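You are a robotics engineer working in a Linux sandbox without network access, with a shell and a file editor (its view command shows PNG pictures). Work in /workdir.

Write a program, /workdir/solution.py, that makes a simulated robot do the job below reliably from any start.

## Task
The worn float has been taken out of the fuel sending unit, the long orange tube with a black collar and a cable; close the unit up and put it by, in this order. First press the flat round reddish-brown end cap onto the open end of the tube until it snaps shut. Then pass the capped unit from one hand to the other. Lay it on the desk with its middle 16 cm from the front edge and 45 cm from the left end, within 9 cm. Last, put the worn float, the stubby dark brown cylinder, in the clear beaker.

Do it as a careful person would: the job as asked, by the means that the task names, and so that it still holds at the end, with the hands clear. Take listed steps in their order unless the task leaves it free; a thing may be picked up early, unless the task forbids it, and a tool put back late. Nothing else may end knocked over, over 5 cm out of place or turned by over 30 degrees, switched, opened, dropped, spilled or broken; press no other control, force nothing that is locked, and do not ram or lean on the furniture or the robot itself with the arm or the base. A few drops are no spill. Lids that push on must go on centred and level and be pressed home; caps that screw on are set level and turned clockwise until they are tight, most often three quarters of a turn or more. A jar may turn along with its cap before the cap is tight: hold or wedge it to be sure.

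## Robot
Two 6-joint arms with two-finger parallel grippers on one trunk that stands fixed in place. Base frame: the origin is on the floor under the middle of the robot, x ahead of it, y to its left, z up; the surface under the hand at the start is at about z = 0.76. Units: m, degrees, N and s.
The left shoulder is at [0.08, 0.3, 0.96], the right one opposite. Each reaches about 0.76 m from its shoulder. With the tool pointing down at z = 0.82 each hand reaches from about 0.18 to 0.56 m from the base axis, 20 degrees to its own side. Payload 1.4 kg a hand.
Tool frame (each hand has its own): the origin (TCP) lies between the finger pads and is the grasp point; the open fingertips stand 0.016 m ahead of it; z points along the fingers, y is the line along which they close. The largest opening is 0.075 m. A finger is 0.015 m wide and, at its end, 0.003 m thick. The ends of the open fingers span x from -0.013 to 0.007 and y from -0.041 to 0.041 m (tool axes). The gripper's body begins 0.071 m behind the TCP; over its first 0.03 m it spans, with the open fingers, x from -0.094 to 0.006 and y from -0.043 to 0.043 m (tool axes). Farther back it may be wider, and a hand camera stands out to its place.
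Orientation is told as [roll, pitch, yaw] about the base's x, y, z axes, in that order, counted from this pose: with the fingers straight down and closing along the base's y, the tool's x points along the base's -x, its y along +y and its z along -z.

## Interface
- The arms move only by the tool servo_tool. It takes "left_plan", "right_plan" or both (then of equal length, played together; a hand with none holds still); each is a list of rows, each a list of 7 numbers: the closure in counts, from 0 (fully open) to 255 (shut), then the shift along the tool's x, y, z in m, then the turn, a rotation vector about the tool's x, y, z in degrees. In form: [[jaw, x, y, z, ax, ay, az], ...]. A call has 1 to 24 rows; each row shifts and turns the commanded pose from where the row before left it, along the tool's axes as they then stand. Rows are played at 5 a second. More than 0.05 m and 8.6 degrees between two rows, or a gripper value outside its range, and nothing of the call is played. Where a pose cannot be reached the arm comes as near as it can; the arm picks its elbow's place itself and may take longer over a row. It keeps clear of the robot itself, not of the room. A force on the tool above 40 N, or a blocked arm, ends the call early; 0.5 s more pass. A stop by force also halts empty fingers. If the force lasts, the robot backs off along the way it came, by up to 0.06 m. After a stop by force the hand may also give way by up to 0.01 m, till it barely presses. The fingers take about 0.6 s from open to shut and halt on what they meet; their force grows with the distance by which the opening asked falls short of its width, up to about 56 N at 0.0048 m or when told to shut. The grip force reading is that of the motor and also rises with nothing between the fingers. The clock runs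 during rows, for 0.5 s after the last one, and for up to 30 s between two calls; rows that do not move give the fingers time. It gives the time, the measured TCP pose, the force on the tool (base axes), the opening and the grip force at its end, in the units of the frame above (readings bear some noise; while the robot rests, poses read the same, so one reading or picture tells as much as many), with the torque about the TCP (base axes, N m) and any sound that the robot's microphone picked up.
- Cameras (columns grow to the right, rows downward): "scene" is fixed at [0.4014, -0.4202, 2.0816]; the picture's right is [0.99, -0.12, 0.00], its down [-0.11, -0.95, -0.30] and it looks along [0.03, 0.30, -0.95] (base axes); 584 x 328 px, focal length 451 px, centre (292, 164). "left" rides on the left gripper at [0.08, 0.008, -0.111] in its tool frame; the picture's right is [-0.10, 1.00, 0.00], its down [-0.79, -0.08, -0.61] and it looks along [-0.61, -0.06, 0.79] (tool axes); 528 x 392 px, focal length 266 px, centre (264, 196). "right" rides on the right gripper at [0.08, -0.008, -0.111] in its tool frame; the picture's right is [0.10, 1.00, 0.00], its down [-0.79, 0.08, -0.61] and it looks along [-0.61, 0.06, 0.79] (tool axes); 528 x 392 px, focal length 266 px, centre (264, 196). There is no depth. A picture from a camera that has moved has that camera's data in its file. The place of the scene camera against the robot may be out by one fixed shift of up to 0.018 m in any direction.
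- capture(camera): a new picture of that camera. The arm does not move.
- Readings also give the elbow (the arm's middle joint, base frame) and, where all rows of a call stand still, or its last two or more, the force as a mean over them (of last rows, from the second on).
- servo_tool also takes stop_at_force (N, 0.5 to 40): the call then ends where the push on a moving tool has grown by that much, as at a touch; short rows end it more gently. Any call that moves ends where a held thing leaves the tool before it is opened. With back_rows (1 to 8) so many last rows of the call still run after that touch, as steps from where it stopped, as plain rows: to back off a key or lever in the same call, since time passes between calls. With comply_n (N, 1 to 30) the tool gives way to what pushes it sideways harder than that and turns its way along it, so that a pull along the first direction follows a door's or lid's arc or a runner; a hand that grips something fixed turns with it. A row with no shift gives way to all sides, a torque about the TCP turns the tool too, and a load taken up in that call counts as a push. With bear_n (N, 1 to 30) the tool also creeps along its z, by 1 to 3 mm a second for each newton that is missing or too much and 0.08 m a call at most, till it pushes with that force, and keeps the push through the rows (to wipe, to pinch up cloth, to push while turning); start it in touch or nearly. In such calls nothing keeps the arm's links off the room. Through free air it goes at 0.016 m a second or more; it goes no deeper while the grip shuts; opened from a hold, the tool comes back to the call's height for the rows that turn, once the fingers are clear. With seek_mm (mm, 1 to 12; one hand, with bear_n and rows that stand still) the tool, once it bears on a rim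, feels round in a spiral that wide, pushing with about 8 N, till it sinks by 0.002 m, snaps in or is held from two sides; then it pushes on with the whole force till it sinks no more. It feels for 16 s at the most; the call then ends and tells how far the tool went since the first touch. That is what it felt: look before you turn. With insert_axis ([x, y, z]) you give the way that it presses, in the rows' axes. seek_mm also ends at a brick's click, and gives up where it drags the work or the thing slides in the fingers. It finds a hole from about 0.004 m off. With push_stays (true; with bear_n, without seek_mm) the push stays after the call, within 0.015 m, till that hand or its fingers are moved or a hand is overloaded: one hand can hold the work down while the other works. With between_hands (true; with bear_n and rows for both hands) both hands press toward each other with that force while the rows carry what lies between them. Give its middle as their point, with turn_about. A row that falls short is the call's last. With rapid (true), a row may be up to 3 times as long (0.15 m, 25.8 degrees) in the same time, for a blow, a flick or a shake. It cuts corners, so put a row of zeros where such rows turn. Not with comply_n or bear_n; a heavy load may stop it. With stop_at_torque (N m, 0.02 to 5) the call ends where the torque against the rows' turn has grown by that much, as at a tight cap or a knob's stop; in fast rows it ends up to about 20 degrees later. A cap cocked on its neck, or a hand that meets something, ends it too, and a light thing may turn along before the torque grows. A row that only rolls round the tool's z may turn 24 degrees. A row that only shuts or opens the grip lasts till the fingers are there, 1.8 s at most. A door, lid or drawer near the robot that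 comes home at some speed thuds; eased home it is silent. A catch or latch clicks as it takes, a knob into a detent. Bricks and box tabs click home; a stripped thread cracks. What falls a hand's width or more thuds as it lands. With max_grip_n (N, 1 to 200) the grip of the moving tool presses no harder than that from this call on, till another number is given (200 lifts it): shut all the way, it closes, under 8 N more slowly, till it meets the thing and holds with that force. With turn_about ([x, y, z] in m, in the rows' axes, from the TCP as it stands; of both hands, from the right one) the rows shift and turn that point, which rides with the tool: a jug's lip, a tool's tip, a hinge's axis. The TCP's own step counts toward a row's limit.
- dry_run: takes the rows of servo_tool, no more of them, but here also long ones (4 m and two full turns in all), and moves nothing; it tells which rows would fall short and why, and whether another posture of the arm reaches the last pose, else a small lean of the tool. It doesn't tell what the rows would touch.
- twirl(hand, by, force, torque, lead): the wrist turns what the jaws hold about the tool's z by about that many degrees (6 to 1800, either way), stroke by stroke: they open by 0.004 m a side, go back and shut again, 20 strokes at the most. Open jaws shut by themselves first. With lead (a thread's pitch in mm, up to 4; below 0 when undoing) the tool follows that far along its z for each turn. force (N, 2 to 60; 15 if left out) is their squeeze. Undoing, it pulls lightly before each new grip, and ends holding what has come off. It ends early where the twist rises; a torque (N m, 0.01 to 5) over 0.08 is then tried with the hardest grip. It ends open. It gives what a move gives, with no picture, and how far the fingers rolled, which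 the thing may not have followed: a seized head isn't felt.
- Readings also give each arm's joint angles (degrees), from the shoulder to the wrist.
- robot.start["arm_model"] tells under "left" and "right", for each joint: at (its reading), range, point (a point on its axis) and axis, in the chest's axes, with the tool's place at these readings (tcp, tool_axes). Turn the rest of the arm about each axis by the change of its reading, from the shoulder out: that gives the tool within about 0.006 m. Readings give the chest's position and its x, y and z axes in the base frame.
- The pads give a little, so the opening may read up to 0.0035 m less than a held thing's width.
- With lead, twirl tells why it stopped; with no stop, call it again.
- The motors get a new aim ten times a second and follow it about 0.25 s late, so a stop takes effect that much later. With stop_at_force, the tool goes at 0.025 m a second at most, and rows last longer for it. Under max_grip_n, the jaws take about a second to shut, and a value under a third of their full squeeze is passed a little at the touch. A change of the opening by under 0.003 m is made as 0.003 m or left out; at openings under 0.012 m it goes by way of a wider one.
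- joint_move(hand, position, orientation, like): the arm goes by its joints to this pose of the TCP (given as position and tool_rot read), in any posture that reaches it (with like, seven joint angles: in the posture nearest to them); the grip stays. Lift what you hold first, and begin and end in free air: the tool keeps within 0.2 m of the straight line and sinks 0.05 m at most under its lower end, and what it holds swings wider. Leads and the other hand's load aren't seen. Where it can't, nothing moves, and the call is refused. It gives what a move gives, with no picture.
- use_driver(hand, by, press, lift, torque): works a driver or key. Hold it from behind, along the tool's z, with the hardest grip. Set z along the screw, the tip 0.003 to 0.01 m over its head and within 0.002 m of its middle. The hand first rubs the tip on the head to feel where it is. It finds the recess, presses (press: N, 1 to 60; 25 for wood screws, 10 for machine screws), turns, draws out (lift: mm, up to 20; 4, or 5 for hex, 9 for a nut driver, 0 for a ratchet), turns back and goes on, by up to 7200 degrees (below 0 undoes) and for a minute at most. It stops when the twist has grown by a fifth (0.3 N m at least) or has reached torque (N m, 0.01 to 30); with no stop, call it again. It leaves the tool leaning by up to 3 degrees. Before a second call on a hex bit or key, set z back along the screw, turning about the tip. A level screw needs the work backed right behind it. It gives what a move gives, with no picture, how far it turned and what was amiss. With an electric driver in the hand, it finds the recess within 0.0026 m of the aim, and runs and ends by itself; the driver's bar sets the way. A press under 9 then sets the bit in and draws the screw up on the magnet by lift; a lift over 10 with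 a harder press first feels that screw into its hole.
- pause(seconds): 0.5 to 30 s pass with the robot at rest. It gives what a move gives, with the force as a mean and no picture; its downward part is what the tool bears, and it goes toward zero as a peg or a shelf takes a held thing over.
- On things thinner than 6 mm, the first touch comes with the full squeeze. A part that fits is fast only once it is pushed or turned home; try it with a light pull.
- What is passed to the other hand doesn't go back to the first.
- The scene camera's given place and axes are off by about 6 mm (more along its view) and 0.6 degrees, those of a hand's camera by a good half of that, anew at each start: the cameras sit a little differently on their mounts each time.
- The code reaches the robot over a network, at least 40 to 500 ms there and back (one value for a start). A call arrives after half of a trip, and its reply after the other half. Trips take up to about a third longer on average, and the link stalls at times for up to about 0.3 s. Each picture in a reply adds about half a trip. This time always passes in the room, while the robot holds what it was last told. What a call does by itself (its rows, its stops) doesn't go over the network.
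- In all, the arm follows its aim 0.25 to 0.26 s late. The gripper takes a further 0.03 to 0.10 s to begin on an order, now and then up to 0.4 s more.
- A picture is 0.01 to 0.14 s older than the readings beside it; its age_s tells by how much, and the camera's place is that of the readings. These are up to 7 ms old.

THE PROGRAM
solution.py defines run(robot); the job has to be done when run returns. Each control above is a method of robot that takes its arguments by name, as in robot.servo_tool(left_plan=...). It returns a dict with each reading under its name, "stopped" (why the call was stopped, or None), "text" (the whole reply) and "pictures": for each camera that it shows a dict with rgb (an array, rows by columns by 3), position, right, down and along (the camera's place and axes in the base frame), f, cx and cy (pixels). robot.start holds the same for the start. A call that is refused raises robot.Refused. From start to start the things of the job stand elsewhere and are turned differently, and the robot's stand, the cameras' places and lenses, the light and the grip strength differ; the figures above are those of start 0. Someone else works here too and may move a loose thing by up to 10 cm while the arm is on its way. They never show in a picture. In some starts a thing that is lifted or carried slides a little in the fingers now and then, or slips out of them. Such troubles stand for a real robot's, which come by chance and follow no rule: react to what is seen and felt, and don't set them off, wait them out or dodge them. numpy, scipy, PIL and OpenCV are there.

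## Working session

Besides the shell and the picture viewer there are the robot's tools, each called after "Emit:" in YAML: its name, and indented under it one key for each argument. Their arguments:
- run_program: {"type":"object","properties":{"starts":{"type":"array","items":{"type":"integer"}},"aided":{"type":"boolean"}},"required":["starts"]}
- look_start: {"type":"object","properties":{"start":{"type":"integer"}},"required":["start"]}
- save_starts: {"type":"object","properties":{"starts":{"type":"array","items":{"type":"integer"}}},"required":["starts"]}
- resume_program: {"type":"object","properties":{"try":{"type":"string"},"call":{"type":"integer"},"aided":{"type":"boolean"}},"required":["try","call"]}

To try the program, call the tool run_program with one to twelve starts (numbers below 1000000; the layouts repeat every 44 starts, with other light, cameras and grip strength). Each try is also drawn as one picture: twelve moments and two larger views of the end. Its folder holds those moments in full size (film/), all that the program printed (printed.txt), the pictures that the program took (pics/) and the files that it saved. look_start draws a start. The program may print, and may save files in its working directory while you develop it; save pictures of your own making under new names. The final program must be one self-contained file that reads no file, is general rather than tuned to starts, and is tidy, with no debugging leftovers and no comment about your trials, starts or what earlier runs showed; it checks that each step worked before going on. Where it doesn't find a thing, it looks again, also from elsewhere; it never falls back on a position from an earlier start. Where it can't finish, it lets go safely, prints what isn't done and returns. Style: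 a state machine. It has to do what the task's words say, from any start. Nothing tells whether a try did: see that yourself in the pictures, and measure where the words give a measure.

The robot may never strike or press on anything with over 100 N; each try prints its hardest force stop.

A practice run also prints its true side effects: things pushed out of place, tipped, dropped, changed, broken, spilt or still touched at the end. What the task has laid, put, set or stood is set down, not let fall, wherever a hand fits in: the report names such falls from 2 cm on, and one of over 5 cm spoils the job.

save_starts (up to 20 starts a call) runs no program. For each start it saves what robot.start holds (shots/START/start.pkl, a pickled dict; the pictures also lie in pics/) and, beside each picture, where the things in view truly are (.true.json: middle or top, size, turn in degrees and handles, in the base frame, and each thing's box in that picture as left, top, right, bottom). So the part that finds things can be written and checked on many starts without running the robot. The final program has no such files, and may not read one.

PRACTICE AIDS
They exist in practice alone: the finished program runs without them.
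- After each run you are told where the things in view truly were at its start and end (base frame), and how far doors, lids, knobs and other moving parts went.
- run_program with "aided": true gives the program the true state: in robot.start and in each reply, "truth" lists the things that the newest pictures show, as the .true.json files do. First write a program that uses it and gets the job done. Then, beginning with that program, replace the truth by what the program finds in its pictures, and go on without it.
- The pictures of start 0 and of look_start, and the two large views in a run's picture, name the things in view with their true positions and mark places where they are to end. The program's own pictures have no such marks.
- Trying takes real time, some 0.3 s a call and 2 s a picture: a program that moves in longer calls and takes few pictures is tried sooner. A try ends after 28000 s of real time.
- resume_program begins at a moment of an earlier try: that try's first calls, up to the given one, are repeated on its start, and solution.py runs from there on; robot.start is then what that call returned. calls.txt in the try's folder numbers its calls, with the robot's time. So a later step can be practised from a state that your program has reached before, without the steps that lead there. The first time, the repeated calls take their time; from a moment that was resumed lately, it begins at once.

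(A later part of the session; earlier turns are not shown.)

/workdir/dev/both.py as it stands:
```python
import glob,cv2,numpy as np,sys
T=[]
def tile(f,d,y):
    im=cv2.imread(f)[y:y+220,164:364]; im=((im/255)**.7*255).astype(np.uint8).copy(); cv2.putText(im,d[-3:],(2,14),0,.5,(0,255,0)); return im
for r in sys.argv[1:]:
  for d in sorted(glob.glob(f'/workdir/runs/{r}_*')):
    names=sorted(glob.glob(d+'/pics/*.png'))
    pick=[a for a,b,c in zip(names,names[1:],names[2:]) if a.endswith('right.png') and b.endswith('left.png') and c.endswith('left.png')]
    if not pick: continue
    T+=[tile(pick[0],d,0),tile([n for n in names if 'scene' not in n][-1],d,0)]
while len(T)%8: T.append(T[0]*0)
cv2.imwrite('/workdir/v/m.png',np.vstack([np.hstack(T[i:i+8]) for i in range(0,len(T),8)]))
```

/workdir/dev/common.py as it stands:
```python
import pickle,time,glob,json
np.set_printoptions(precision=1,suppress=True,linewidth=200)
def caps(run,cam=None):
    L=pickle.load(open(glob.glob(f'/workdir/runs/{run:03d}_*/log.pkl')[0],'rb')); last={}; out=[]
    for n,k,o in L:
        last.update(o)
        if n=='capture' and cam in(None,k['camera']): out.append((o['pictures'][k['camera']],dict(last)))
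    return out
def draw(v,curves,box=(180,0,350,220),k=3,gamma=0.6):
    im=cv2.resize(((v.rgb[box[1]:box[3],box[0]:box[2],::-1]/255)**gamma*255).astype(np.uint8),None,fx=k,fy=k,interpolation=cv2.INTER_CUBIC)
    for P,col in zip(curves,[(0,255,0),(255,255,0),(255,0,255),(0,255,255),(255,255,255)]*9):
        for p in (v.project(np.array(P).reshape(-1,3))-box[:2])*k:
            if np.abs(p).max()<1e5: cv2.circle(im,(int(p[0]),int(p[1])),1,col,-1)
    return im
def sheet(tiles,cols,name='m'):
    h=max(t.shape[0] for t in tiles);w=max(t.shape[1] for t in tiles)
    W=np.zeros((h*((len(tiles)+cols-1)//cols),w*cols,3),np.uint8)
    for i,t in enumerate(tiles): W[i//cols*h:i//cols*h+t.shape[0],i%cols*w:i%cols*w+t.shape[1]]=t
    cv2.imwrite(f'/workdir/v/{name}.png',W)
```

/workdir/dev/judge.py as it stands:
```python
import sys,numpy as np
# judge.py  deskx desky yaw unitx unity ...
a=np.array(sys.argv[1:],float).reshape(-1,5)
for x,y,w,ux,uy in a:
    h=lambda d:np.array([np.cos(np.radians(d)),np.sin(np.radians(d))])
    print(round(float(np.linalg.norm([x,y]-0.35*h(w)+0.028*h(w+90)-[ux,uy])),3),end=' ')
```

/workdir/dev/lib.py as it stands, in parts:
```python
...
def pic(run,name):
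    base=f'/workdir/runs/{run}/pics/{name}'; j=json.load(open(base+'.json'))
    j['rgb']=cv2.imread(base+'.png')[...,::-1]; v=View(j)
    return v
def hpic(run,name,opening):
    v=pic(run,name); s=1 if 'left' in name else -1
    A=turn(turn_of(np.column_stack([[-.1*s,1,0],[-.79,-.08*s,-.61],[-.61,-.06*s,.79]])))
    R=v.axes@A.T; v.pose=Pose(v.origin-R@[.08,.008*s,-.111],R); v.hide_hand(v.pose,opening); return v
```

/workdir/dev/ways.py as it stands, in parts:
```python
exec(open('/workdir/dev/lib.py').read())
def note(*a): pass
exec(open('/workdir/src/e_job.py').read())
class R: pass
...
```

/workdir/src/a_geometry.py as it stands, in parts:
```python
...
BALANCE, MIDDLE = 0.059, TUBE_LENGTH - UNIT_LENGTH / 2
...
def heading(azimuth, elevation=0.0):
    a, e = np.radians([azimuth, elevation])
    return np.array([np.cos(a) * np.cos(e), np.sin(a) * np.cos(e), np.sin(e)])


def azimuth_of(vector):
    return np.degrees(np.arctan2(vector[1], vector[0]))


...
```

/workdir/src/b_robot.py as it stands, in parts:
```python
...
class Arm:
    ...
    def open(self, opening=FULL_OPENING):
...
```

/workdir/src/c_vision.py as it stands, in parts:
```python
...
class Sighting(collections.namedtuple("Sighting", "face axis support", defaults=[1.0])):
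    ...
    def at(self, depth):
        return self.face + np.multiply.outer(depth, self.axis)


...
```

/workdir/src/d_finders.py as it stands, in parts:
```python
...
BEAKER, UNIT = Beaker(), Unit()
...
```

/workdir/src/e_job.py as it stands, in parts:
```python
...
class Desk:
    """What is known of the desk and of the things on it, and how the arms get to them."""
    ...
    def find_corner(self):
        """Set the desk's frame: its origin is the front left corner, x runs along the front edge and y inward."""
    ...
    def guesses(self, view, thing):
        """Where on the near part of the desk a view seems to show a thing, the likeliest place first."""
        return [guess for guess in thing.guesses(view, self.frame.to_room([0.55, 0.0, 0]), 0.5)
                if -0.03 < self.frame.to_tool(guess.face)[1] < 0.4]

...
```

View /workdir/v/m.png

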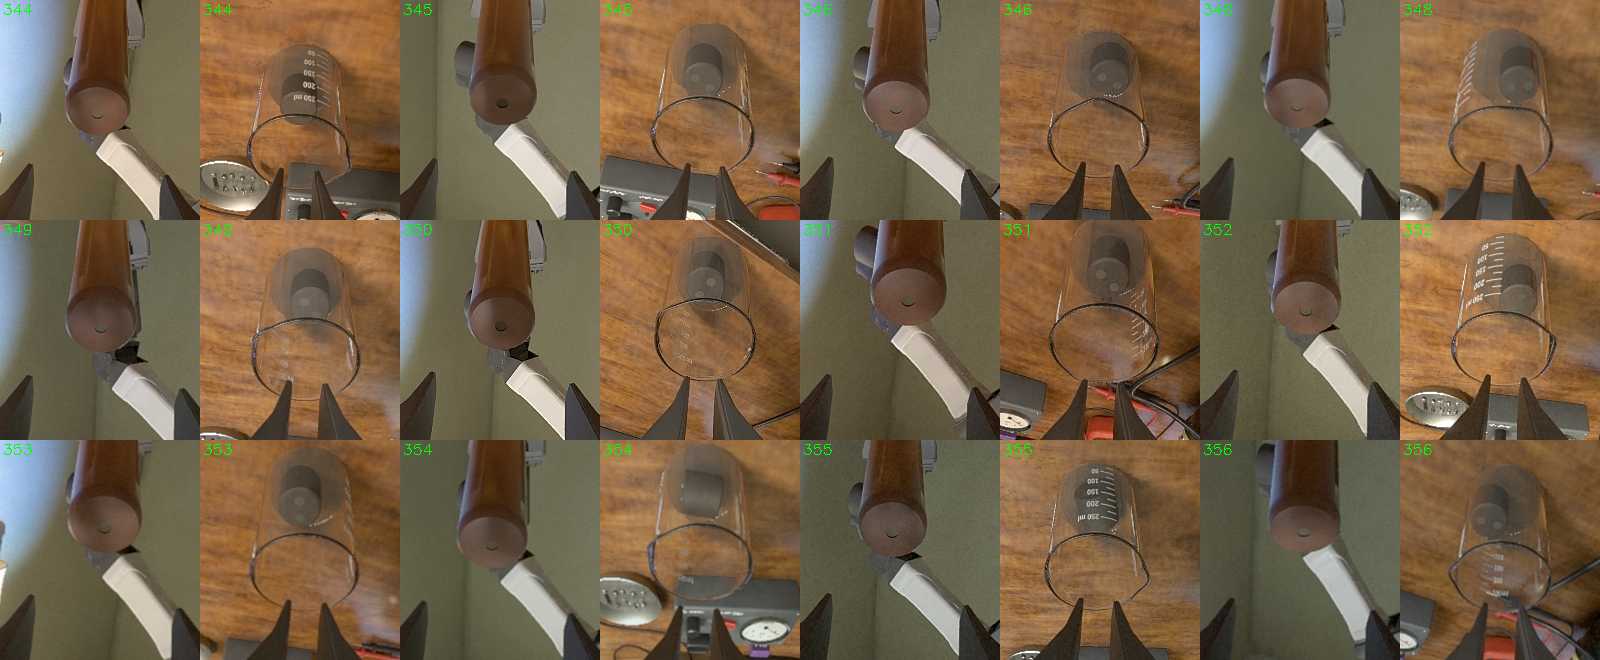

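Emit:
run_program:
  starts: [357,358,359,360,361,362,363,364,365,366,367,523]

```text
start 357: the program ran to its end; ended at 181 s after 133 calls; force stops 0; side effects: none; picture: runs/070_start357/film.png
truly, at the start (base frame, m): fuel sending unit middle [0.439, 0.209, 0.794], turned -155.0 degrees; desk front top [0.463, -0.297, 0.76], turned -86.0 degrees; old sender float middle [0.385, -0.128, 0.775], turned 131.0 degrees; lab beaker middle [0.513, -0.143, 0.807], turned 41.0 degrees; sender connector middle [0.345, 0.162, 0.767], turned 71.0 degrees; connector latch middle [0.328, 0.152, 0.767], turned to -0.0 degrees (shut 0.0, open 14.0); sender cable middle [0.506, 0.131, 0.782]; sender end cap middle [0.444, -0.048, 0.765], turned -86.0 degrees; fuse holder cap middle [0.702, -0.252, 0.821], turned -86.0 degrees; tester switch middle [0.699, -0.211, 0.814], turned to -10.0 degrees (shut -10.0, open 10.0); fuel gauge tester middle [0.727, -0.198, 0.795], turned -86.0 degrees; fuse dish middle [0.727, -0.343, 0.77], turned -86.0 degrees; test probe middle [0.607, -0.024, 0.768], turned 112.0 degrees; test probe middle [0.633, -0.031, 0.768], turned 108.0 degrees; tester battery middle [0.766, -0.15, 0.796], turned -86.0 degrees; black lead plug middle [0.7, 0.023, 0.797], turned -66.0 degrees
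truly, at the end (base frame, m): fuel sending unit middle [0.454, 0.046, 0.794], turned -150.0 degrees; desk front top [0.463, -0.297, 0.76], turned -86.0 degrees; old sender float middle [0.51, -0.144, 0.779], turned 122.0 degrees; lab beaker middle [0.513, -0.143, 0.807], turned 41.0 degrees
truly, parts that move: connector latch turns from 0 (shut) to 14 (open) degrees: -0 at the start, -0 to -0 on the way, -0 at the end; tester switch turns from -10 (shut) to 10 (open) degrees: -10 at the start, -10 to -10 on the way, -10 at the end; multimeter dial turns from 0 (shut) to 135 (open) degrees: 0 at the start, 0 to 0 on the way, 0 at the end; fuel gauge needle turns from 0 (shut) to 100 (open) degrees: -0 at the start, -0 to -0 on the way, -0 at the end; caliper slider slides from 0 (shut) to 150 (open) mm: 0 at the start, 0 to 0 on the way, 0 at the end; caliper lock screw turns from 0 (shut) to 180 (open) degrees: 0 at the start, 0 to 0 on the way, 0 at the end; keyboard tray slides from 0 (shut) to 280 (open) mm: 0 at the start, 0 to 0 on the way, 0 at the end

start 358: the program ran to its end; ended at 170 s after 127 calls; force stops 0; side effects: none; picture: runs/070_start358/film.png
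truly, at the start (base frame, m): fuel sending unit middle [0.465, 0.216, 0.794], turned -156.0 degrees; desk front top [0.48, -0.291, 0.76], turned -87.0 degrees; old sender float middle [0.389, -0.224, 0.775], turned 93.0 degrees; lab beaker middle [0.49, -0.206, 0.807], turned -105.0 degrees; sender connector middle [0.37, 0.171, 0.767], turned 70.0 degrees; connector latch middle [0.353, 0.161, 0.767], turned to -0.0 degrees (shut 0.0, open 14.0); sender cable middle [0.531, 0.137, 0.782]; sender end cap middle [0.466, -0.041, 0.765], turned -87.0 degrees; fuse holder cap middle [0.72, -0.249, 0.821], turned -87.0 degrees; tester switch middle [0.718, -0.209, 0.814], turned to -10.0 degrees (shut -10.0, open 10.0); fuse dish middle [0.743, -0.341, 0.77], turned -87.0 degrees; fuel gauge tester middle [0.745, -0.196, 0.795], turned -87.0 degrees; smoked five amp fuse middle [0.744, -0.364, 0.767], turned -87.0 degrees; fifteen amp fuse middle [0.748, -0.352, 0.767], turned -92.0 degrees; test probe middle [0.629, -0.02, 0.768], turned 111.0 degrees; test probe middle [0.655, -0.027, 0.768], turned 107.0 degrees
truly, at the end (base frame, m): fuel sending unit middle [0.496, 0.036, 0.795], turned 139.0 degrees; desk front top [0.48, -0.291, 0.76], turned -87.0 degrees; old sender float middle [0.499, -0.208, 0.779], turned 89.0 degrees; lab beaker middle [0.489, -0.206, 0.807], turned -105.0 degrees
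truly, parts that move: connector latch turns from 0 (shut) to 14 (open) degrees: -0 at the start, -0 to -0 on the way, -0 at the end; tester switch turns from -10 (shut) to 10 (open) degrees: -10 at the start, -10 to -10 on the way, -10 at the end; multimeter dial turns from 0 (shut) to 135 (open) degrees: 0 at the start, 0 to 0 on the way, 0 at the end; fuel gauge needle turns from 0 (shut) to 100 (open) degrees: -0 at the start, -0 to -0 on the way, -0 at the end; keyboard tray slides from 0 (shut) to 280 (open) mm: 0 at the start, 0 to 0 on the way, 0 at the end

start 359: the program ran to its end; ended at 188 s after 130 calls; force stops 0; side effects: none; picture: runs/070_start359/film.png
truly, at the start (base frame, m): fuel sending unit middle [0.414, 0.185, 0.794], turned -156.0 degrees; desk front top [0.431, -0.322, 0.76], turned -86.0 degrees; old sender float middle [0.367, -0.228, 0.775], turned -114.0 degrees; lab beaker middle [0.459, -0.217, 0.807], turned 136.0 degrees; sender connector middle [0.318, 0.139, 0.767], turned 70.0 degrees; connector latch middle [0.302, 0.128, 0.767], turned to -0.0 degrees (shut 0.0, open 14.0); sender cable middle [0.479, 0.105, 0.782]; sender end cap middle [0.416, -0.073, 0.765], turned -86.0 degrees; fuse holder cap middle [0.671, -0.279, 0.821], turned -86.0 degrees; tester switch middle [0.669, -0.239, 0.814], turned to -10.0 degrees (shut -10.0, open 10.0); fuel gauge tester middle [0.696, -0.226, 0.795], turned -86.0 degrees; fuse dish middle [0.695, -0.371, 0.77], turned -86.0 degrees; test probe middle [0.578, -0.051, 0.768], turned 111.0 degrees; test probe middle [0.605, -0.058, 0.768], turned 107.0 degrees; tester battery middle [0.736, -0.178, 0.796], turned -86.0 degrees; red lead plug middle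 [0.692, -0.035, 0.797], turned -66.0 degrees
truly, at the end (base frame, m): fuel sending unit middle [0.46, 0.045, 0.795], turned 128.0 degrees; desk front top [0.431, -0.322, 0.76], turned -86.0 degrees; old sender float middle [0.454, -0.226, 0.78], turned -108.0 degrees; lab beaker middle [0.46, -0.216, 0.807], turned 136.0 degrees
truly, parts that move: connector latch turns from 0 (shut) to 14 (open) degrees: -0 at the start, -0 to -0 on the way, -0 at the end; tester switch turns from -10 (shut) to 10 (open) degrees: -10 at the start, -10 to -10 on the way, -10 at the end; multimeter dial turns from 0 (shut) to 135 (open) degrees: 0 at the start, 0 to 0 on the way, 0 at the end; caliper slider slides from 0 (shut) to 150 (open) mm: 0 at the start, 0 to 0 on the way, 0 at the end; caliper lock screw turns from 0 (shut) to 180 (open) degrees: 0 at the start, 0 to 0 on the way, 0 at the end

start 360: the program ran to its end; ended at 209 s after 137 calls; force stops 0; side effects: none; picture: runs/070_start360/film.png
truly, at the start (base frame, m): fuel sending unit middle [0.471, 0.191, 0.794], turned -165.0 degrees; desk front top [0.408, -0.313, 0.76], turned -96.0 degrees; old sender float middle [0.319, -0.089, 0.775], turned 50.0 degrees; lab beaker middle [0.433, -0.209, 0.807], turned -45.0 degrees; sender connector middle [0.369, 0.16, 0.767], turned 61.0 degrees; connector latch middle [0.352, 0.153, 0.767], turned to -0.0 degrees (shut 0.0, open 14.0); sender cable middle [0.523, 0.102, 0.782]; fuse holder cap middle [0.651, -0.308, 0.821], turned -96.0 degrees; sender end cap middle [0.432, -0.064, 0.765], turned -96.0 degrees; tester switch middle [0.655, -0.268, 0.814], turned to -10.0 degrees (shut -10.0, open 10.0); fuel gauge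 tester middle [0.685, -0.259, 0.795], turned -96.0 degrees; one amp fuse middle [0.663, -0.378, 0.767], turned -101.0 degrees; fuse dish middle [0.66, -0.403, 0.77], turned -96.0 degrees; test probe middle [0.596, -0.068, 0.768], turned 102.0 degrees; test probe middle [0.621, -0.079, 0.768], turned 98.0 degrees; tester battery middle [0.731, -0.219, 0.796], turned -96.0 degrees
truly, at the end (base frame, m): fuel sending unit middle [0.496, 0.106, 0.792], turned 103.0 degrees; desk front top [0.408, -0.313, 0.76], turned -96.0 degrees; old sender float middle [0.425, -0.211, 0.779], turned 24.0 degrees; lab beaker middle [0.433, -0.209, 0.807], turned -45.0 degrees
truly, parts that move: connector latch turns from 0 (shut) to 14 (open) degrees: -0 at the start, -0 to -0 on the way, -0 at the end; tester switch turns from -10 (shut) to 10 (open) degrees: -10 at the start, -10 to -10 on the way, -10 at the end; multimeter dial turns from 0 (shut) to 135 (open) degrees: 0 at the start, 0 to 0 on the way, 0 at the end; fuel gauge needle turns from 0 (shut) to 100 (open) degrees: -0 at the start, -0 to -0 on the way, -0 at the end; caliper slider slides from 0 (shut) to 150 (open) mm: 0 at the start, 0 to 0 on the way, 0 at the end; keyboard tray slides from 0 (shut) to 280 (open) mm: 0 at the start, 0 to 0 on the way, 0 at the end

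start 361: the program ran to its end; ended at 179 s after 133 calls; force stops 0; side effects: none; picture: runs/070_start361/film.png
truly, at the start (base frame, m): fuel sending unit middle [0.413, 0.247, 0.794], turned -152.0 degrees; desk front top [0.461, -0.258, 0.76], turned -83.0 degrees; old sender float middle [0.425, -0.183, 0.775], turned -126.0 degrees; lab beaker middle [0.556, -0.154, 0.807], turned -113.0 degrees; sender connector middle [0.321, 0.196, 0.767], turned 74.0 degrees; sender cable middle [0.484, 0.172, 0.782]; sender end cap middle [0.431, -0.01, 0.765], turned -83.0 degrees; fuse holder cap middle [0.698, -0.201, 0.821], turned -83.0 degrees; tester switch middle [0.693, -0.16, 0.814], turned to -10.0 degrees (shut -10.0, open 10.0); one amp fuse middle [0.724, -0.266, 0.767], turned -88.0 degrees; five amp fuse middle [0.727, -0.29, 0.767], turned -78.0 degrees; fuse dish middle [0.727, -0.291, 0.77], turned -83.0 degrees; test probe middle [0.592, 0.022, 0.768], turned 115.0 degrees; smoked five amp fuse middle [0.73, -0.313, 0.767], turned -83.0 degrees; one amp fuse middle [0.73, -0.277, 0.767], turned -83.0 degrees; fifteen amp fuse middle [0.733, -0.301, 0.767], turned -88.0 degrees
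truly, at the end (base frame, m): fuel sending unit middle [0.439, 0.066, 0.794], turned -143.0 degrees; desk front top [0.461, -0.258, 0.76], turned -83.0 degrees; old sender float middle [0.561, -0.148, 0.78], turned -95.0 degrees; lab beaker middle [0.556, -0.154, 0.807], turned -113.0 degrees
truly, parts that move: tester switch turns from -10 (shut) to 10 (open) degrees: -10 at the start, -10 to -10 on the way, -10 at the end; multimeter dial turns from 0 (shut) to 135 (open) degrees: 0 at the start, 0 to 0 on the way, 0 at the end; connector latch turns from 0 (shut) to 14 (open) degrees: -0 at the start, -0 to -0 on the way, -0 at the end

start 362: the program ran to its end; ended at 241 s after 137 calls; force stops 0; side effects: none; picture: runs/070_start362/film.png
truly, at the start (base frame, m): fuel sending unit middle [0.487, 0.268, 0.794], turned -154.0 degrees; desk front top [0.517, -0.238, 0.76], turned -85.0 degrees; old sender float middle [0.447, -0.087, 0.775], turned 124.0 degrees; lab beaker middle [0.587, -0.1, 0.807], turned 106.0 degrees; sender connector middle [0.393, 0.22, 0.767], turned 72.0 degrees; connector latch middle [0.377, 0.209, 0.767], turned to -0.0 degrees (shut 0.0, open 14.0); sender cable middle [0.555, 0.191, 0.782]; sender end cap middle [0.496, 0.011, 0.765], turned -85.0 degrees; keyboard tray middle [0.596, -0.111, 0.648], slid to 0.0 (shut 0.0, open 0.28); fuse holder cap middle [0.756, -0.19, 0.821], turned -85.0 degrees; test probe middle [0.658, 0.037, 0.768], turned 113.0 degrees; tester switch middle [0.752, -0.149, 0.814], turned to -10.0 degrees (shut -10.0, open 10.0); five amp fuse middle [0.781, -0.28, 0.767], turned -80.0 degrees; fuse dish middle [0.782, -0.281, 0.77], turned -85.0 degrees;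 one amp fuse middle [0.784, -0.267, 0.767], turned -85.0 degrees; test probe middle [0.684, 0.03, 0.768], turned 108.0 degrees
truly, at the end (base frame, m): fuel sending unit middle [0.509, 0.112, 0.794], turned -160.0 degrees; old sender float middle [0.591, -0.109, 0.779], turned 49.0 degrees; lab beaker middle [0.586, -0.1, 0.807], turned 107.0 degrees
truly, parts that move: connector latch turns from 0 (shut) to 14 (open) degrees: -0 at the start, -0 to -0 on the way, -0 at the end; keyboard tray slides from 0 (shut) to 280 (open) mm: 0 at the start, 0 to 0 on the way, 0 at the end; tester switch turns from -10 (shut) to 10 (open) degrees: -10 at the start, -10 to -10 on the way, -10 at the end; multimeter dial turns from 0 (shut) to 135 (open) degrees: 0 at the start, 0 to 0 on the way, 0 at the end

start 363: the program ran to its end; ended at 170 s after 133 calls; force stops 0; side effects: none; picture: runs/070_start363/film.png
truly, at the start (base frame, m): fuel sending unit middle [0.503, 0.222, 0.794], turned -160.0 degrees; desk front top [0.48, -0.285, 0.76], turned -91.0 degrees; old sender float middle [0.396, -0.092, 0.775], turned 126.0 degrees; lab beaker middle [0.586, -0.28, 0.807], turned -57.0 degrees; sender connector middle [0.404, 0.184, 0.767], turned 66.0 degrees; connector latch middle [0.387, 0.175, 0.767], turned to -0.0 degrees (shut 0.0, open 14.0); sender cable middle [0.562, 0.138, 0.782]; sender end cap middle [0.484, -0.035, 0.765], turned -91.0 degrees; fuse dish middle [0.738, -0.354, 0.77], turned -91.0 degrees; fuel gauge tester middle [0.752, -0.21, 0.795], turned -91.0 degrees; test probe middle [0.648, -0.026, 0.768], turned 107.0 degrees; test probe middle [0.674, -0.035, 0.768], turned 103.0 degrees; tester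 battery middle [0.795, -0.165, 0.796], turned -91.0 degrees
truly, at the end (base frame, m): fuel sending unit middle [0.512, 0.074, 0.794], turned 127.0 degrees; desk front top [0.48, -0.285, 0.76], turned -91.0 degrees; lab beaker middle [0.586, -0.279, 0.807], turned -58.0 degrees
truly, parts that move: connector latch turns from 0 (shut) to 14 (open) degrees: -0 at the start, -0 to -0 on the way, -0 at the end; multimeter dial turns from 0 (shut) to 135 (open) degrees: 0 at the start, 0 to 0 on the way, 0 at the end; fuel gauge needle turns from 0 (shut) to 100 (open) degrees: -0 at the start, -0 to -0 on the way, -0 at the end; tester switch turns from -10 (shut) to 10 (open) degrees: -10 at the start, -10 to -10 on the way, -10 at the end; keyboard tray slides from 0 (shut) to 280 (open) mm: 0 at the start, 0 to 0 on the way, 0 at the end

start 364: the program ran to its end; ended at 224 s after 130 calls; force stops 0; side effects: none; picture: runs/070_start364/film.png
truly, at the start (base frame, m): fuel sending unit middle [0.478, 0.24, 0.794], turned -160.0 degrees; desk front top [0.455, -0.266, 0.76], turned -91.0 degrees; old sender float middle [0.448, -0.113, 0.775], turned -164.0 degrees; lab beaker middle [0.566, -0.158, 0.807], turned -85.0 degrees; sender connector middle [0.38, 0.202, 0.767], turned 66.0 degrees; connector latch middle [0.362, 0.193, 0.767], turned to -0.0 degrees (shut 0.0, open 14.0); sender cable middle [0.537, 0.156, 0.782]; fuse holder cap middle [0.697, -0.243, 0.821], turned -91.0 degrees; sender end cap middle [0.459, -0.016, 0.765], turned -91.0 degrees; tester switch middle [0.698, -0.202, 0.814], turned to -10.0 degrees (shut -10.0, open 10.0); fuse dish middle [0.713, -0.336, 0.77], turned -91.0 degrees;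 fuel gauge tester middle [0.727, -0.192, 0.795], turned -91.0 degrees; test probe middle [0.623, -0.008, 0.768], turned 107.0 degrees; test probe middle [0.649, -0.017, 0.768], turned 102.0 degrees; tester battery middle [0.77, -0.147, 0.796], turned -91.0 degrees; black lead plug middle [0.721, 0.031, 0.797], turned -71.0 degrees
truly, at the end (base frame, m): fuel sending unit middle [0.491, 0.121, 0.793], turned 101.0 degrees; desk front top [0.455, -0.266, 0.76], turned -91.0 degrees; old sender float middle [0.553, -0.161, 0.779], turned -162.0 degrees; lab beaker middle [0.565, -0.158, 0.807], turned -85.0 degrees
truly, parts that move: connector latch turns from 0 (shut) to 14 (open) degrees: -0 at the start, -0 to -0 on the way, -0 at the end; tester switch turns from -10 (shut) to 10 (open) degrees: -10 at the start, -10 to -10 on the way, -10 at the end; multimeter dial turns from 0 (shut) to 135 (open) degrees: 0 at the start, 0 to 0 on the way, 0 at the end; fuel gauge needle turns from 0 (shut) to 100 (open) degrees: -0 at the start, -0 to -0 on the way, -0 at the end; caliper slider slides from 0 (shut) to 150 (open) mm: 0 at the start, 0 to 0 on the way, 0 at the end

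start 365: the program ran to its end; ended at 178 s after 137 calls; force stops 0; side effects: none; picture: runs/070_start365/film.png
truly, at the start (base frame, m): fuel sending unit middle [0.449, 0.238, 0.794], turned -158.0 degrees; desk front top [0.447, -0.269, 0.76], turned -89.0 degrees; old sender float middle [0.356, -0.021, 0.775], turned 41.0 degrees; lab beaker middle [0.533, -0.137, 0.807], turned -144.0 degrees; sender connector middle [0.352, 0.195, 0.767], turned 68.0 degrees; connector latch middle [0.335, 0.186, 0.767], turned to -0.0 degrees (shut 0.0, open 14.0); sender cable middle [0.512, 0.156, 0.782]; fuse holder cap middle [0.689, -0.236, 0.821], turned -89.0 degrees; sender end cap middle [0.441, -0.02, 0.765], turned -89.0 degrees; tester switch middle [0.688, -0.195, 0.814], turned to -10.0 degrees (shut -10.0, open 10.0); fuse dish middle [0.709, -0.328, 0.77], turned -89.0 degrees; smoked five amp fuse middle [0.709, -0.351, 0.767], turned -89.0 degrees; fuel gauge tester middle [0.716, -0.183, 0.795], turned -89.0 degrees; test probe middle [0.605, -0.004, 0.768], turned 109.0 degrees; test probe middle [0.631, -0.012, 0.768], turned 105.0 degrees; tester battery middle [0.757, -0.137, 0.796], turned -89.0 degrees
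truly, at the end (base frame, m): fuel sending unit middle [0.475, 0.092, 0.795], turned 128.0 degrees; desk front top [0.447, -0.269, 0.76], turned -89.0 degrees; old sender float middle [0.525, -0.141, 0.779], turned 1.0 degrees; lab beaker middle [0.533, -0.137, 0.807], turned -144.0 degrees
truly, parts that move: connector latch turns from 0 (shut) to 14 (open) degrees: -0 at the start, -0 to -0 on the way, -0 at the end; tester switch turns from -10 (shut) to 10 (open) degrees: -10 at the start, -10 to -10 on the way, -10 at the end; multimeter dial turns from 0 (shut) to 135 (open) degrees: 0 at the start, 0 to 0 on the way, 0 at the end; fuel gauge needle turns from 0 (shut) to 100 (open) degrees: -0 at the start, -0 to -0 on the way, -0 at the end; caliper slider slides from 0 (shut) to 150 (open) mm: 0 at the start, 0 to 0 on the way, 0 at the end

start 366: the program ran to its end; ended at 244 s after 145 calls; force stops 0; side effects: none; picture: runs/070_start366/film.png
truly, at the start (base frame, m): fuel sending unit middle [0.486, 0.15, 0.794], turned -166.0 degrees; desk front top [0.414, -0.352, 0.76], turned -97.0 degrees; old sender float middle [0.355, -0.121, 0.775], turned -58.0 degrees; lab beaker middle [0.423, -0.272, 0.807], turned -75.0 degrees; sender connector middle [0.384, 0.122, 0.767], turned 60.0 degrees; connector latch middle [0.366, 0.114, 0.767], turned to -0.0 degrees (shut 0.0, open 14.0); sender end cap middle [0.442, -0.104, 0.765], turned -97.0 degrees; fuse holder cap middle [0.657, -0.352, 0.821], turned -97.0 degrees; tester switch middle [0.662, -0.312, 0.814], turned to -10.0 degrees (shut -10.0, open 10.0); sender cable middle [0.537, 0.06, 0.782]; fuel gauge tester middle [0.692, -0.304, 0.795], turned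 -97.0 degrees; test probe middle [0.606, -0.111, 0.768], turned 101.0 degrees; test probe middle [0.631, -0.122, 0.768], turned 97.0 degrees; fuse dish middle [0.664, -0.447, 0.77], turned -97.0 degrees; tester battery middle [0.739, -0.264, 0.796], turned -97.0 degrees; red lead plug middle [0.721, -0.116, 0.797], turned -77.0 degrees
truly, at the end (base frame, m): fuel sending unit middle [0.498, -0.004, 0.795], turned 114.0 degrees; desk front top [0.414, -0.352, 0.76], turned -97.0 degrees; old sender float middle [0.417, -0.283, 0.779], turned 173.0 degrees; lab beaker middle [0.42, -0.27, 0.807], turned -76.0 degrees
truly, parts that move: connector latch turns from 0 (shut) to 14 (open) degrees: -0 at the start, -0 to -0 on the way, -0 at the end; tester switch turns from -10 (shut) to 10 (open) degrees: -10 at the start, -10 to -10 on the way, -10 at the end; multimeter dial turns from 0 (shut) to 135 (open) degrees: 0 at the start, 0 to 0 on the way, 0 at the end; fuel gauge needle turns from 0 (shut) to 100 (open) degrees: -0 at the start, -0 to -0 on the way, -0 at the end; keyboard tray slides from 0 (shut) to 280 (open) mm: 0 at the start, 0 to 0 on the way, 0 at the end

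start 367: the program ran to its end; ended at 231 s after 137 calls; force stops 0; side effects: none; picture: runs/070_start367/film.png
truly, at the start (base frame, m): fuel sending unit middle [0.467, 0.181, 0.794], turned -163.0 degrees; desk front top [0.423, -0.325, 0.76], turned -93.0 degrees; old sender float middle [0.362, -0.251, 0.775], turned 58.0 degrees; lab beaker middle [0.442, -0.309, 0.807], turned -67.0 degrees; sender connector middle [0.367, 0.147, 0.767], turned 63.0 degrees; connector latch middle [0.35, 0.138, 0.767], turned to -0.0 degrees (shut 0.0, open 14.0); sender end cap middle [0.438, -0.075, 0.765], turned -93.0 degrees; sender cable middle [0.523, 0.094, 0.782]; fuse holder cap middle [0.666, -0.311, 0.821], turned -93.0 degrees; tester switch middle [0.668, -0.271, 0.814], turned to -10.0 degrees (shut -10.0, open 10.0); fuel gauge tester middle [0.697, -0.261, 0.795], turned -93.0 degrees; one amp fuse middle [0.68, -0.38, 0.767], turned -98.0 degrees; five amp fuse middle [0.678, -0.404, 0.767], turned -88.0 degrees; one amp fuse middle [0.683, -0.392, 0.767], turned -93.0 degrees; fuse dish middle [0.678, -0.405, 0.77], turned -93.0 degrees; smoked five amp fuse middle [0.677, -0.428, 0.767], turned -93.0 degrees
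truly, at the end (base frame, m): fuel sending unit middle [0.486, 0.013, 0.795], turned 125.0 degrees; old sender float middle [0.456, -0.316, 0.779], turned 78.0 degrees; lab beaker middle [0.442, -0.309, 0.807], turned -67.0 degrees
truly, parts that move: connector latch turns from 0 (shut) to 14 (open) degrees: -0 at the start, -0 to -0 on the way, -0 at the end; tester switch turns from -10 (shut) to 10 (open) degrees: -10 at the start, -10 to -10 on the way, -10 at the end; multimeter dial turns from 0 (shut) to 135 (open) degrees: 0 at the start, 0 to 0 on the way, 0 at the end; caliper slider slides from 0 (shut) to 150 (open) mm: 0 at the start, 0 to 0 on the way, 0 at the end

start 523: the program ran to its end; ended at 251 s after 151 calls; force stops 0; side effects: none; picture: runs/070_start523/film.png
truly, at the start (base frame, m): fuel sending unit middle [0.48, 0.184, 0.794], turned -166.0 degrees; desk front top [0.408, -0.318, 0.76], turned -97.0 degrees; old sender float middle [0.315, -0.107, 0.775], turned -4.0 degrees; lab beaker middle [0.431, -0.145, 0.807], turned 176.0 degrees; sender connector middle [0.378, 0.156, 0.767], turned 60.0 degrees; connector latch middle [0.36, 0.148, 0.767], turned to -0.0 degrees (shut 0.0, open 14.0); sender end cap middle [0.437, -0.07, 0.765], turned -97.0 degrees; fuse holder cap middle [0.652, -0.318, 0.821], turned -97.0 degrees; sender cable middle [0.531, 0.095, 0.782]; tester switch middle [0.656, -0.278, 0.814], turned to -10.0 degrees (shut -10.0, open 10.0); fuel gauge tester middle [0.686, -0.27, 0.795], turned -97.0 degrees; one amp fuse middle [0.662, -0.387, 0.767], turned -102.0 degrees; fuse dish middle [0.659, -0.412, 0.77], turned -97.0 degrees; smoked five amp fuse middle [0.656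, -0.435, 0.767], turned -97.0 degrees; test probe middle [0.601, -0.077, 0.768], turned 101.0 degrees; test probe middle [0.625, -0.088, 0.768], turned 97.0 degrees
truly, at the end (base frame, m): fuel sending unit middle [0.462, 0.068, 0.792], turned 103.0 degrees; desk front top [0.408, -0.318, 0.76], turned -97.0 degrees; old sender float middle [0.419, -0.144, 0.78], turned -23.0 degrees; lab beaker middle [0.431, -0.146, 0.807], turned 177.0 degrees
truly, parts that move: connector latch turns from 0 (shut) to 14 (open) degrees: -0 at the start, -0 to -0 on the way, -0 at the end; tester switch turns from -10 (shut) to 10 (open) degrees: -10 at the start, -10 to -10 on the way, -10 at the end; multimeter dial turns from 0 (shut) to 135 (open) degrees: 0 at the start, 0 to 0 on the way, 0 at the end; keyboard tray slides from 0 (shut) to 280 (open) mm: 0 at the start, 0 to 0 on the way, 0 at the end
```

```bash
cd /workdir && python3 dev/judge.py 0.463 -0.297 -86 0.454 0.046  0.48 -0.291 -87 0.496 0.036  0.431 -0.322 -86 0.46 0.045  0.408 -0.313 -96 0.496 0.106  0.461 -0.258 -83 0.439 0.066  0.517 -0.238 -85 0.509 0.112  0.48 -0.285 -91 0.512 0.074  0.455 -0.266 -91 0.491 0.121  0.447 -0.269 -89 0.475 0.092  0.414 -0.352 -97 0.498 -0.004  0.423 -0.325 -93 0.486 0.013  0.408 -0.318 -97 0.462 0.068; echo; python3 dev/both.py 070
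cmp solution.py dev/final_067.py && cmp solution.py runs/070_start523/solution.py && echo "same file as tested"
grep -n -i -E "#D|note\(|pickle|open\(['\"]|truth|start [0-9]|trial[s]? showed|earlier run|imwrite|np\.load" solution.py; grep -n "^\s*#" solution.py; grep -n "print(" solution.py; for f in runs/06[789]_*/printed.txt runs/070_*/printed.txt; do [ -s $f ] && echo $f $(wc -w < $f); done
```

```text
0.015 0.025 0.03 0.078 0.028 0.006 0.01 0.038 0.012 0.014 0.02 0.045 
same file as tested
20:# The desk's front left part, which is free of instruments.
28:# Along the tube, counted from the collar: the unit's centre of mass and its middle.
32:# ---------------------------------------------------------------- geometry
135:# ---------------------------------------------------------------- the robot
391:# ---------------------------------------------------------------- pictures
634:# ---------------------------------------------------------------- finding things
915:# ---------------------------------------------------------------- the desk
1123:# ---------------------------------------------------------------- the job
1126:# How far above the mouth the cap is aimed, for each try at pressing it on.
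1144:    # -------- helpers
1211:    # -------- states
1511:            print(f"{state.__name__}: {setback.reason}")
1516:            print("Not done:", words)
runs/067_start329/printed.txt 55
```

View /workdir/v/m.png

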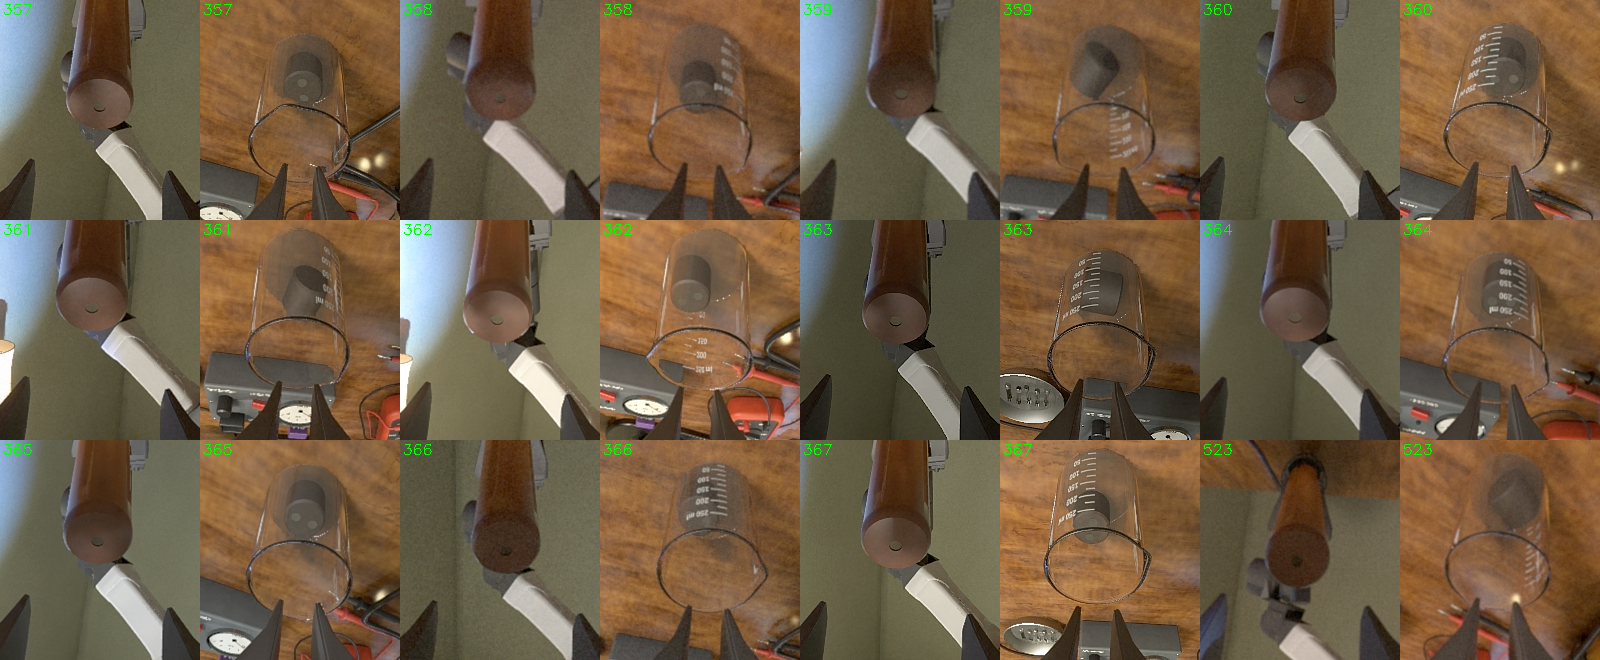

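```bash
cd /workdir && cat > /tmp/c.py <<'E'
exec(open('dev/lib.py').read())
note=lambda *a:None
exec(open('src/e_job.py').read())
import sys
def go(R,x,y,w,ux,uy):
    goal=np.r_[np.array([x,y])-0.35*heading(w)[:2]+0.028*heading(w+90)[:2],.76]; A=np.array([heading(w),heading(w+90)])
    N=[f.split('/')[-1][:-4] for f in sorted(glob.glob(f'runs/{R}/pics/*.png'))]; S=[n for n in N if 'scene' in n][1:]
    d=Desk(type('r',(),{'left':None})); 
    d.wide_views=lambda arm:(pic(R,n) if 'scene' in n else hpic(R,n,.075) for n in N[N.index(S[0]):])
    d.find_corner(); print(R,'goal error',(A@(d.goal-goal)*1e3).round(),'true end',(A@([ux,uy,0]-goal)*1e3).round(),end=' ')
    for n in S[-2:]:
        g=d.guesses(pic(R,n),UNIT); print(n,g and ((A@(g[0].at(MIDDLE)-goal)*1e3).round(),round(float(azimuth_of(-g[0].axis)-w-90))),end=' ')
    i=N.index(S[-2]); p=hpic(R,N[i-1],.044).pose; print('hand',N[i-1],(A@(p.position-goal)*1e3).round())
go('070_start360',0.408,-0.313,-96,0.496,0.106)
go('069_start353',0.491,-0.248,-84,0.461,0.162)
go('069_start345',0.443,-0.37,-96,0.506,0.025)
go('070_start523',0.408,-0.318,-97,0.462,0.068)
go('070_start364',0.455,-0.266,-91,0.491,0.121)
go('070_start361',0.461,-0.258,-83,0.439,0.066)
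go('070_start358',0.48,-0.291,-87,0.496,0.036)
go('070_start357',0.463,-0.297,-86,0.454,0.046)
E
python3 /tmp/c.py
```

```text
070_start360 goal error [-22.  14.] true end [-76.  16.] 130_scene (array([-82.,  28.]), 18) 164_scene (array([-82.,  28.]), 18) hand 116_right [-62.  -9.]
069_start353 goal error [-20.  -0.] true end [-61. -15.] 118_scene (array([-73., -16.]), 10) 151_scene (array([-73., -17.]), 10) hand 105_right [-59. -26.]
069_start345 goal error [-20. -10.] true end [-49.  -7.] 127_scene (array([-64., -12.]), 19) 160_scene (array([-64., -13.]), 19) hand 114_right [-47. -33.]
070_start523 goal error [ 11. -26.] true end [-40. -21.] 142_scene (array([-24., -44.]), 18) 181_scene (array([-24., -44.]), 18) hand 128_right [-15. -51.]
070_start364 goal error [-3. -5.] true end [-38.   1.] 122_scene (array([-34.,  -0.]), 9) 158_scene (array([-34.,  -0.]), 9) hand 109_right [-31. -28.]
070_start361 goal error [ 22. -12.] true end [ 26. -10.] 120_scene (array([ 43., -24.]), 9) 157_scene (array([ 43., -24.]), 9) hand 106_right [ -6. -37.]
070_start358 goal error [23. -2.] true end [24.  5.] 116_scene (array([44.,  1.]), 16) 151_scene (array([44.,  1.]), 16) hand 104_right [ -4. -25.]
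070_start357 goal error [ 13. -23.] true end [  7. -13.] 122_scene (array([ 20., -37.]), 7) 157_scene (array([ 20., -37.]), 7) hand 109_right [-13. -44.]
```

View /workdir/runs/070_start360/film.png

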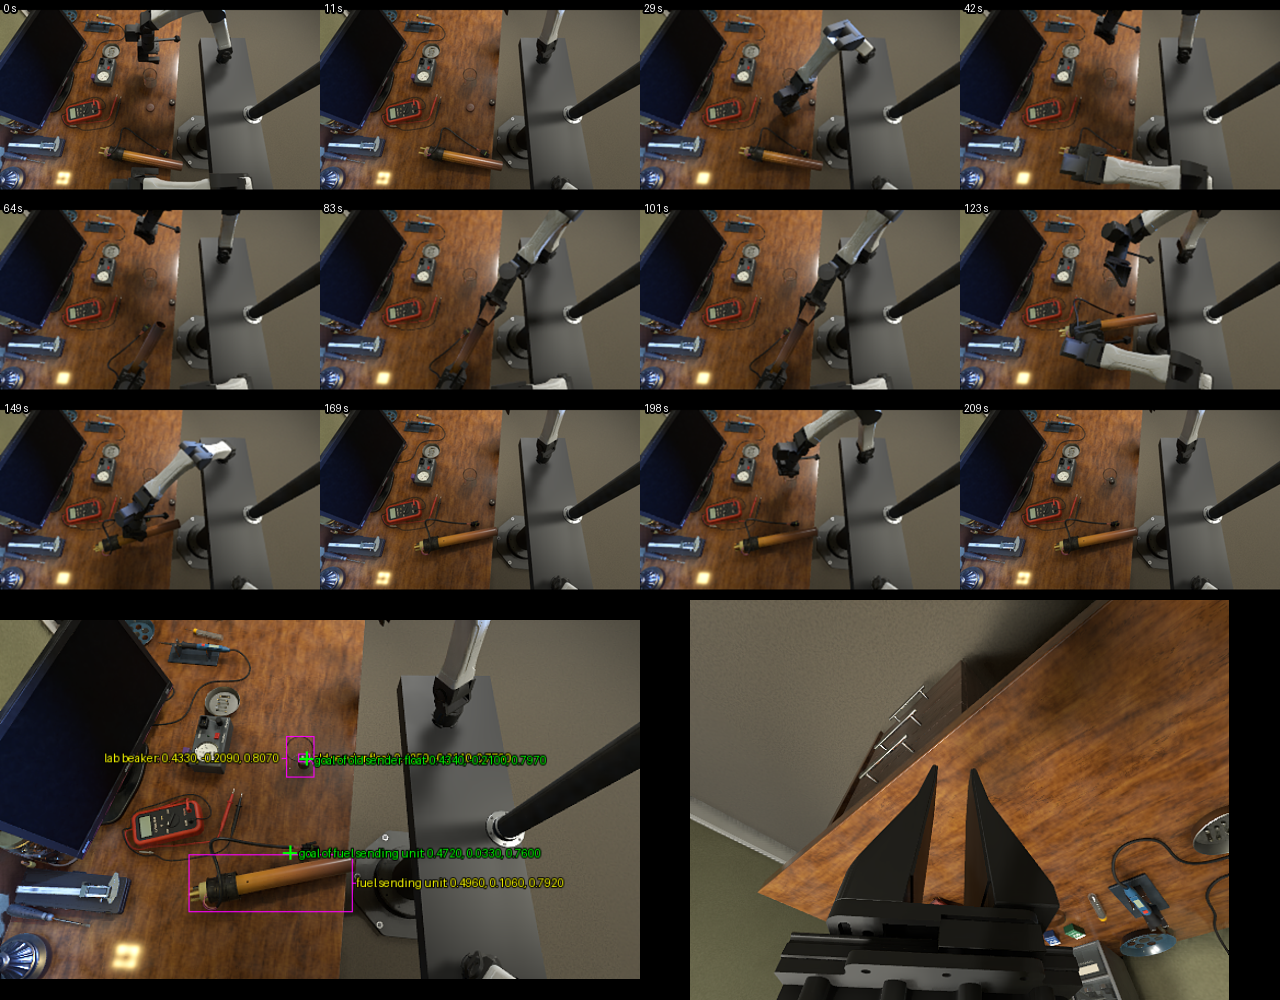

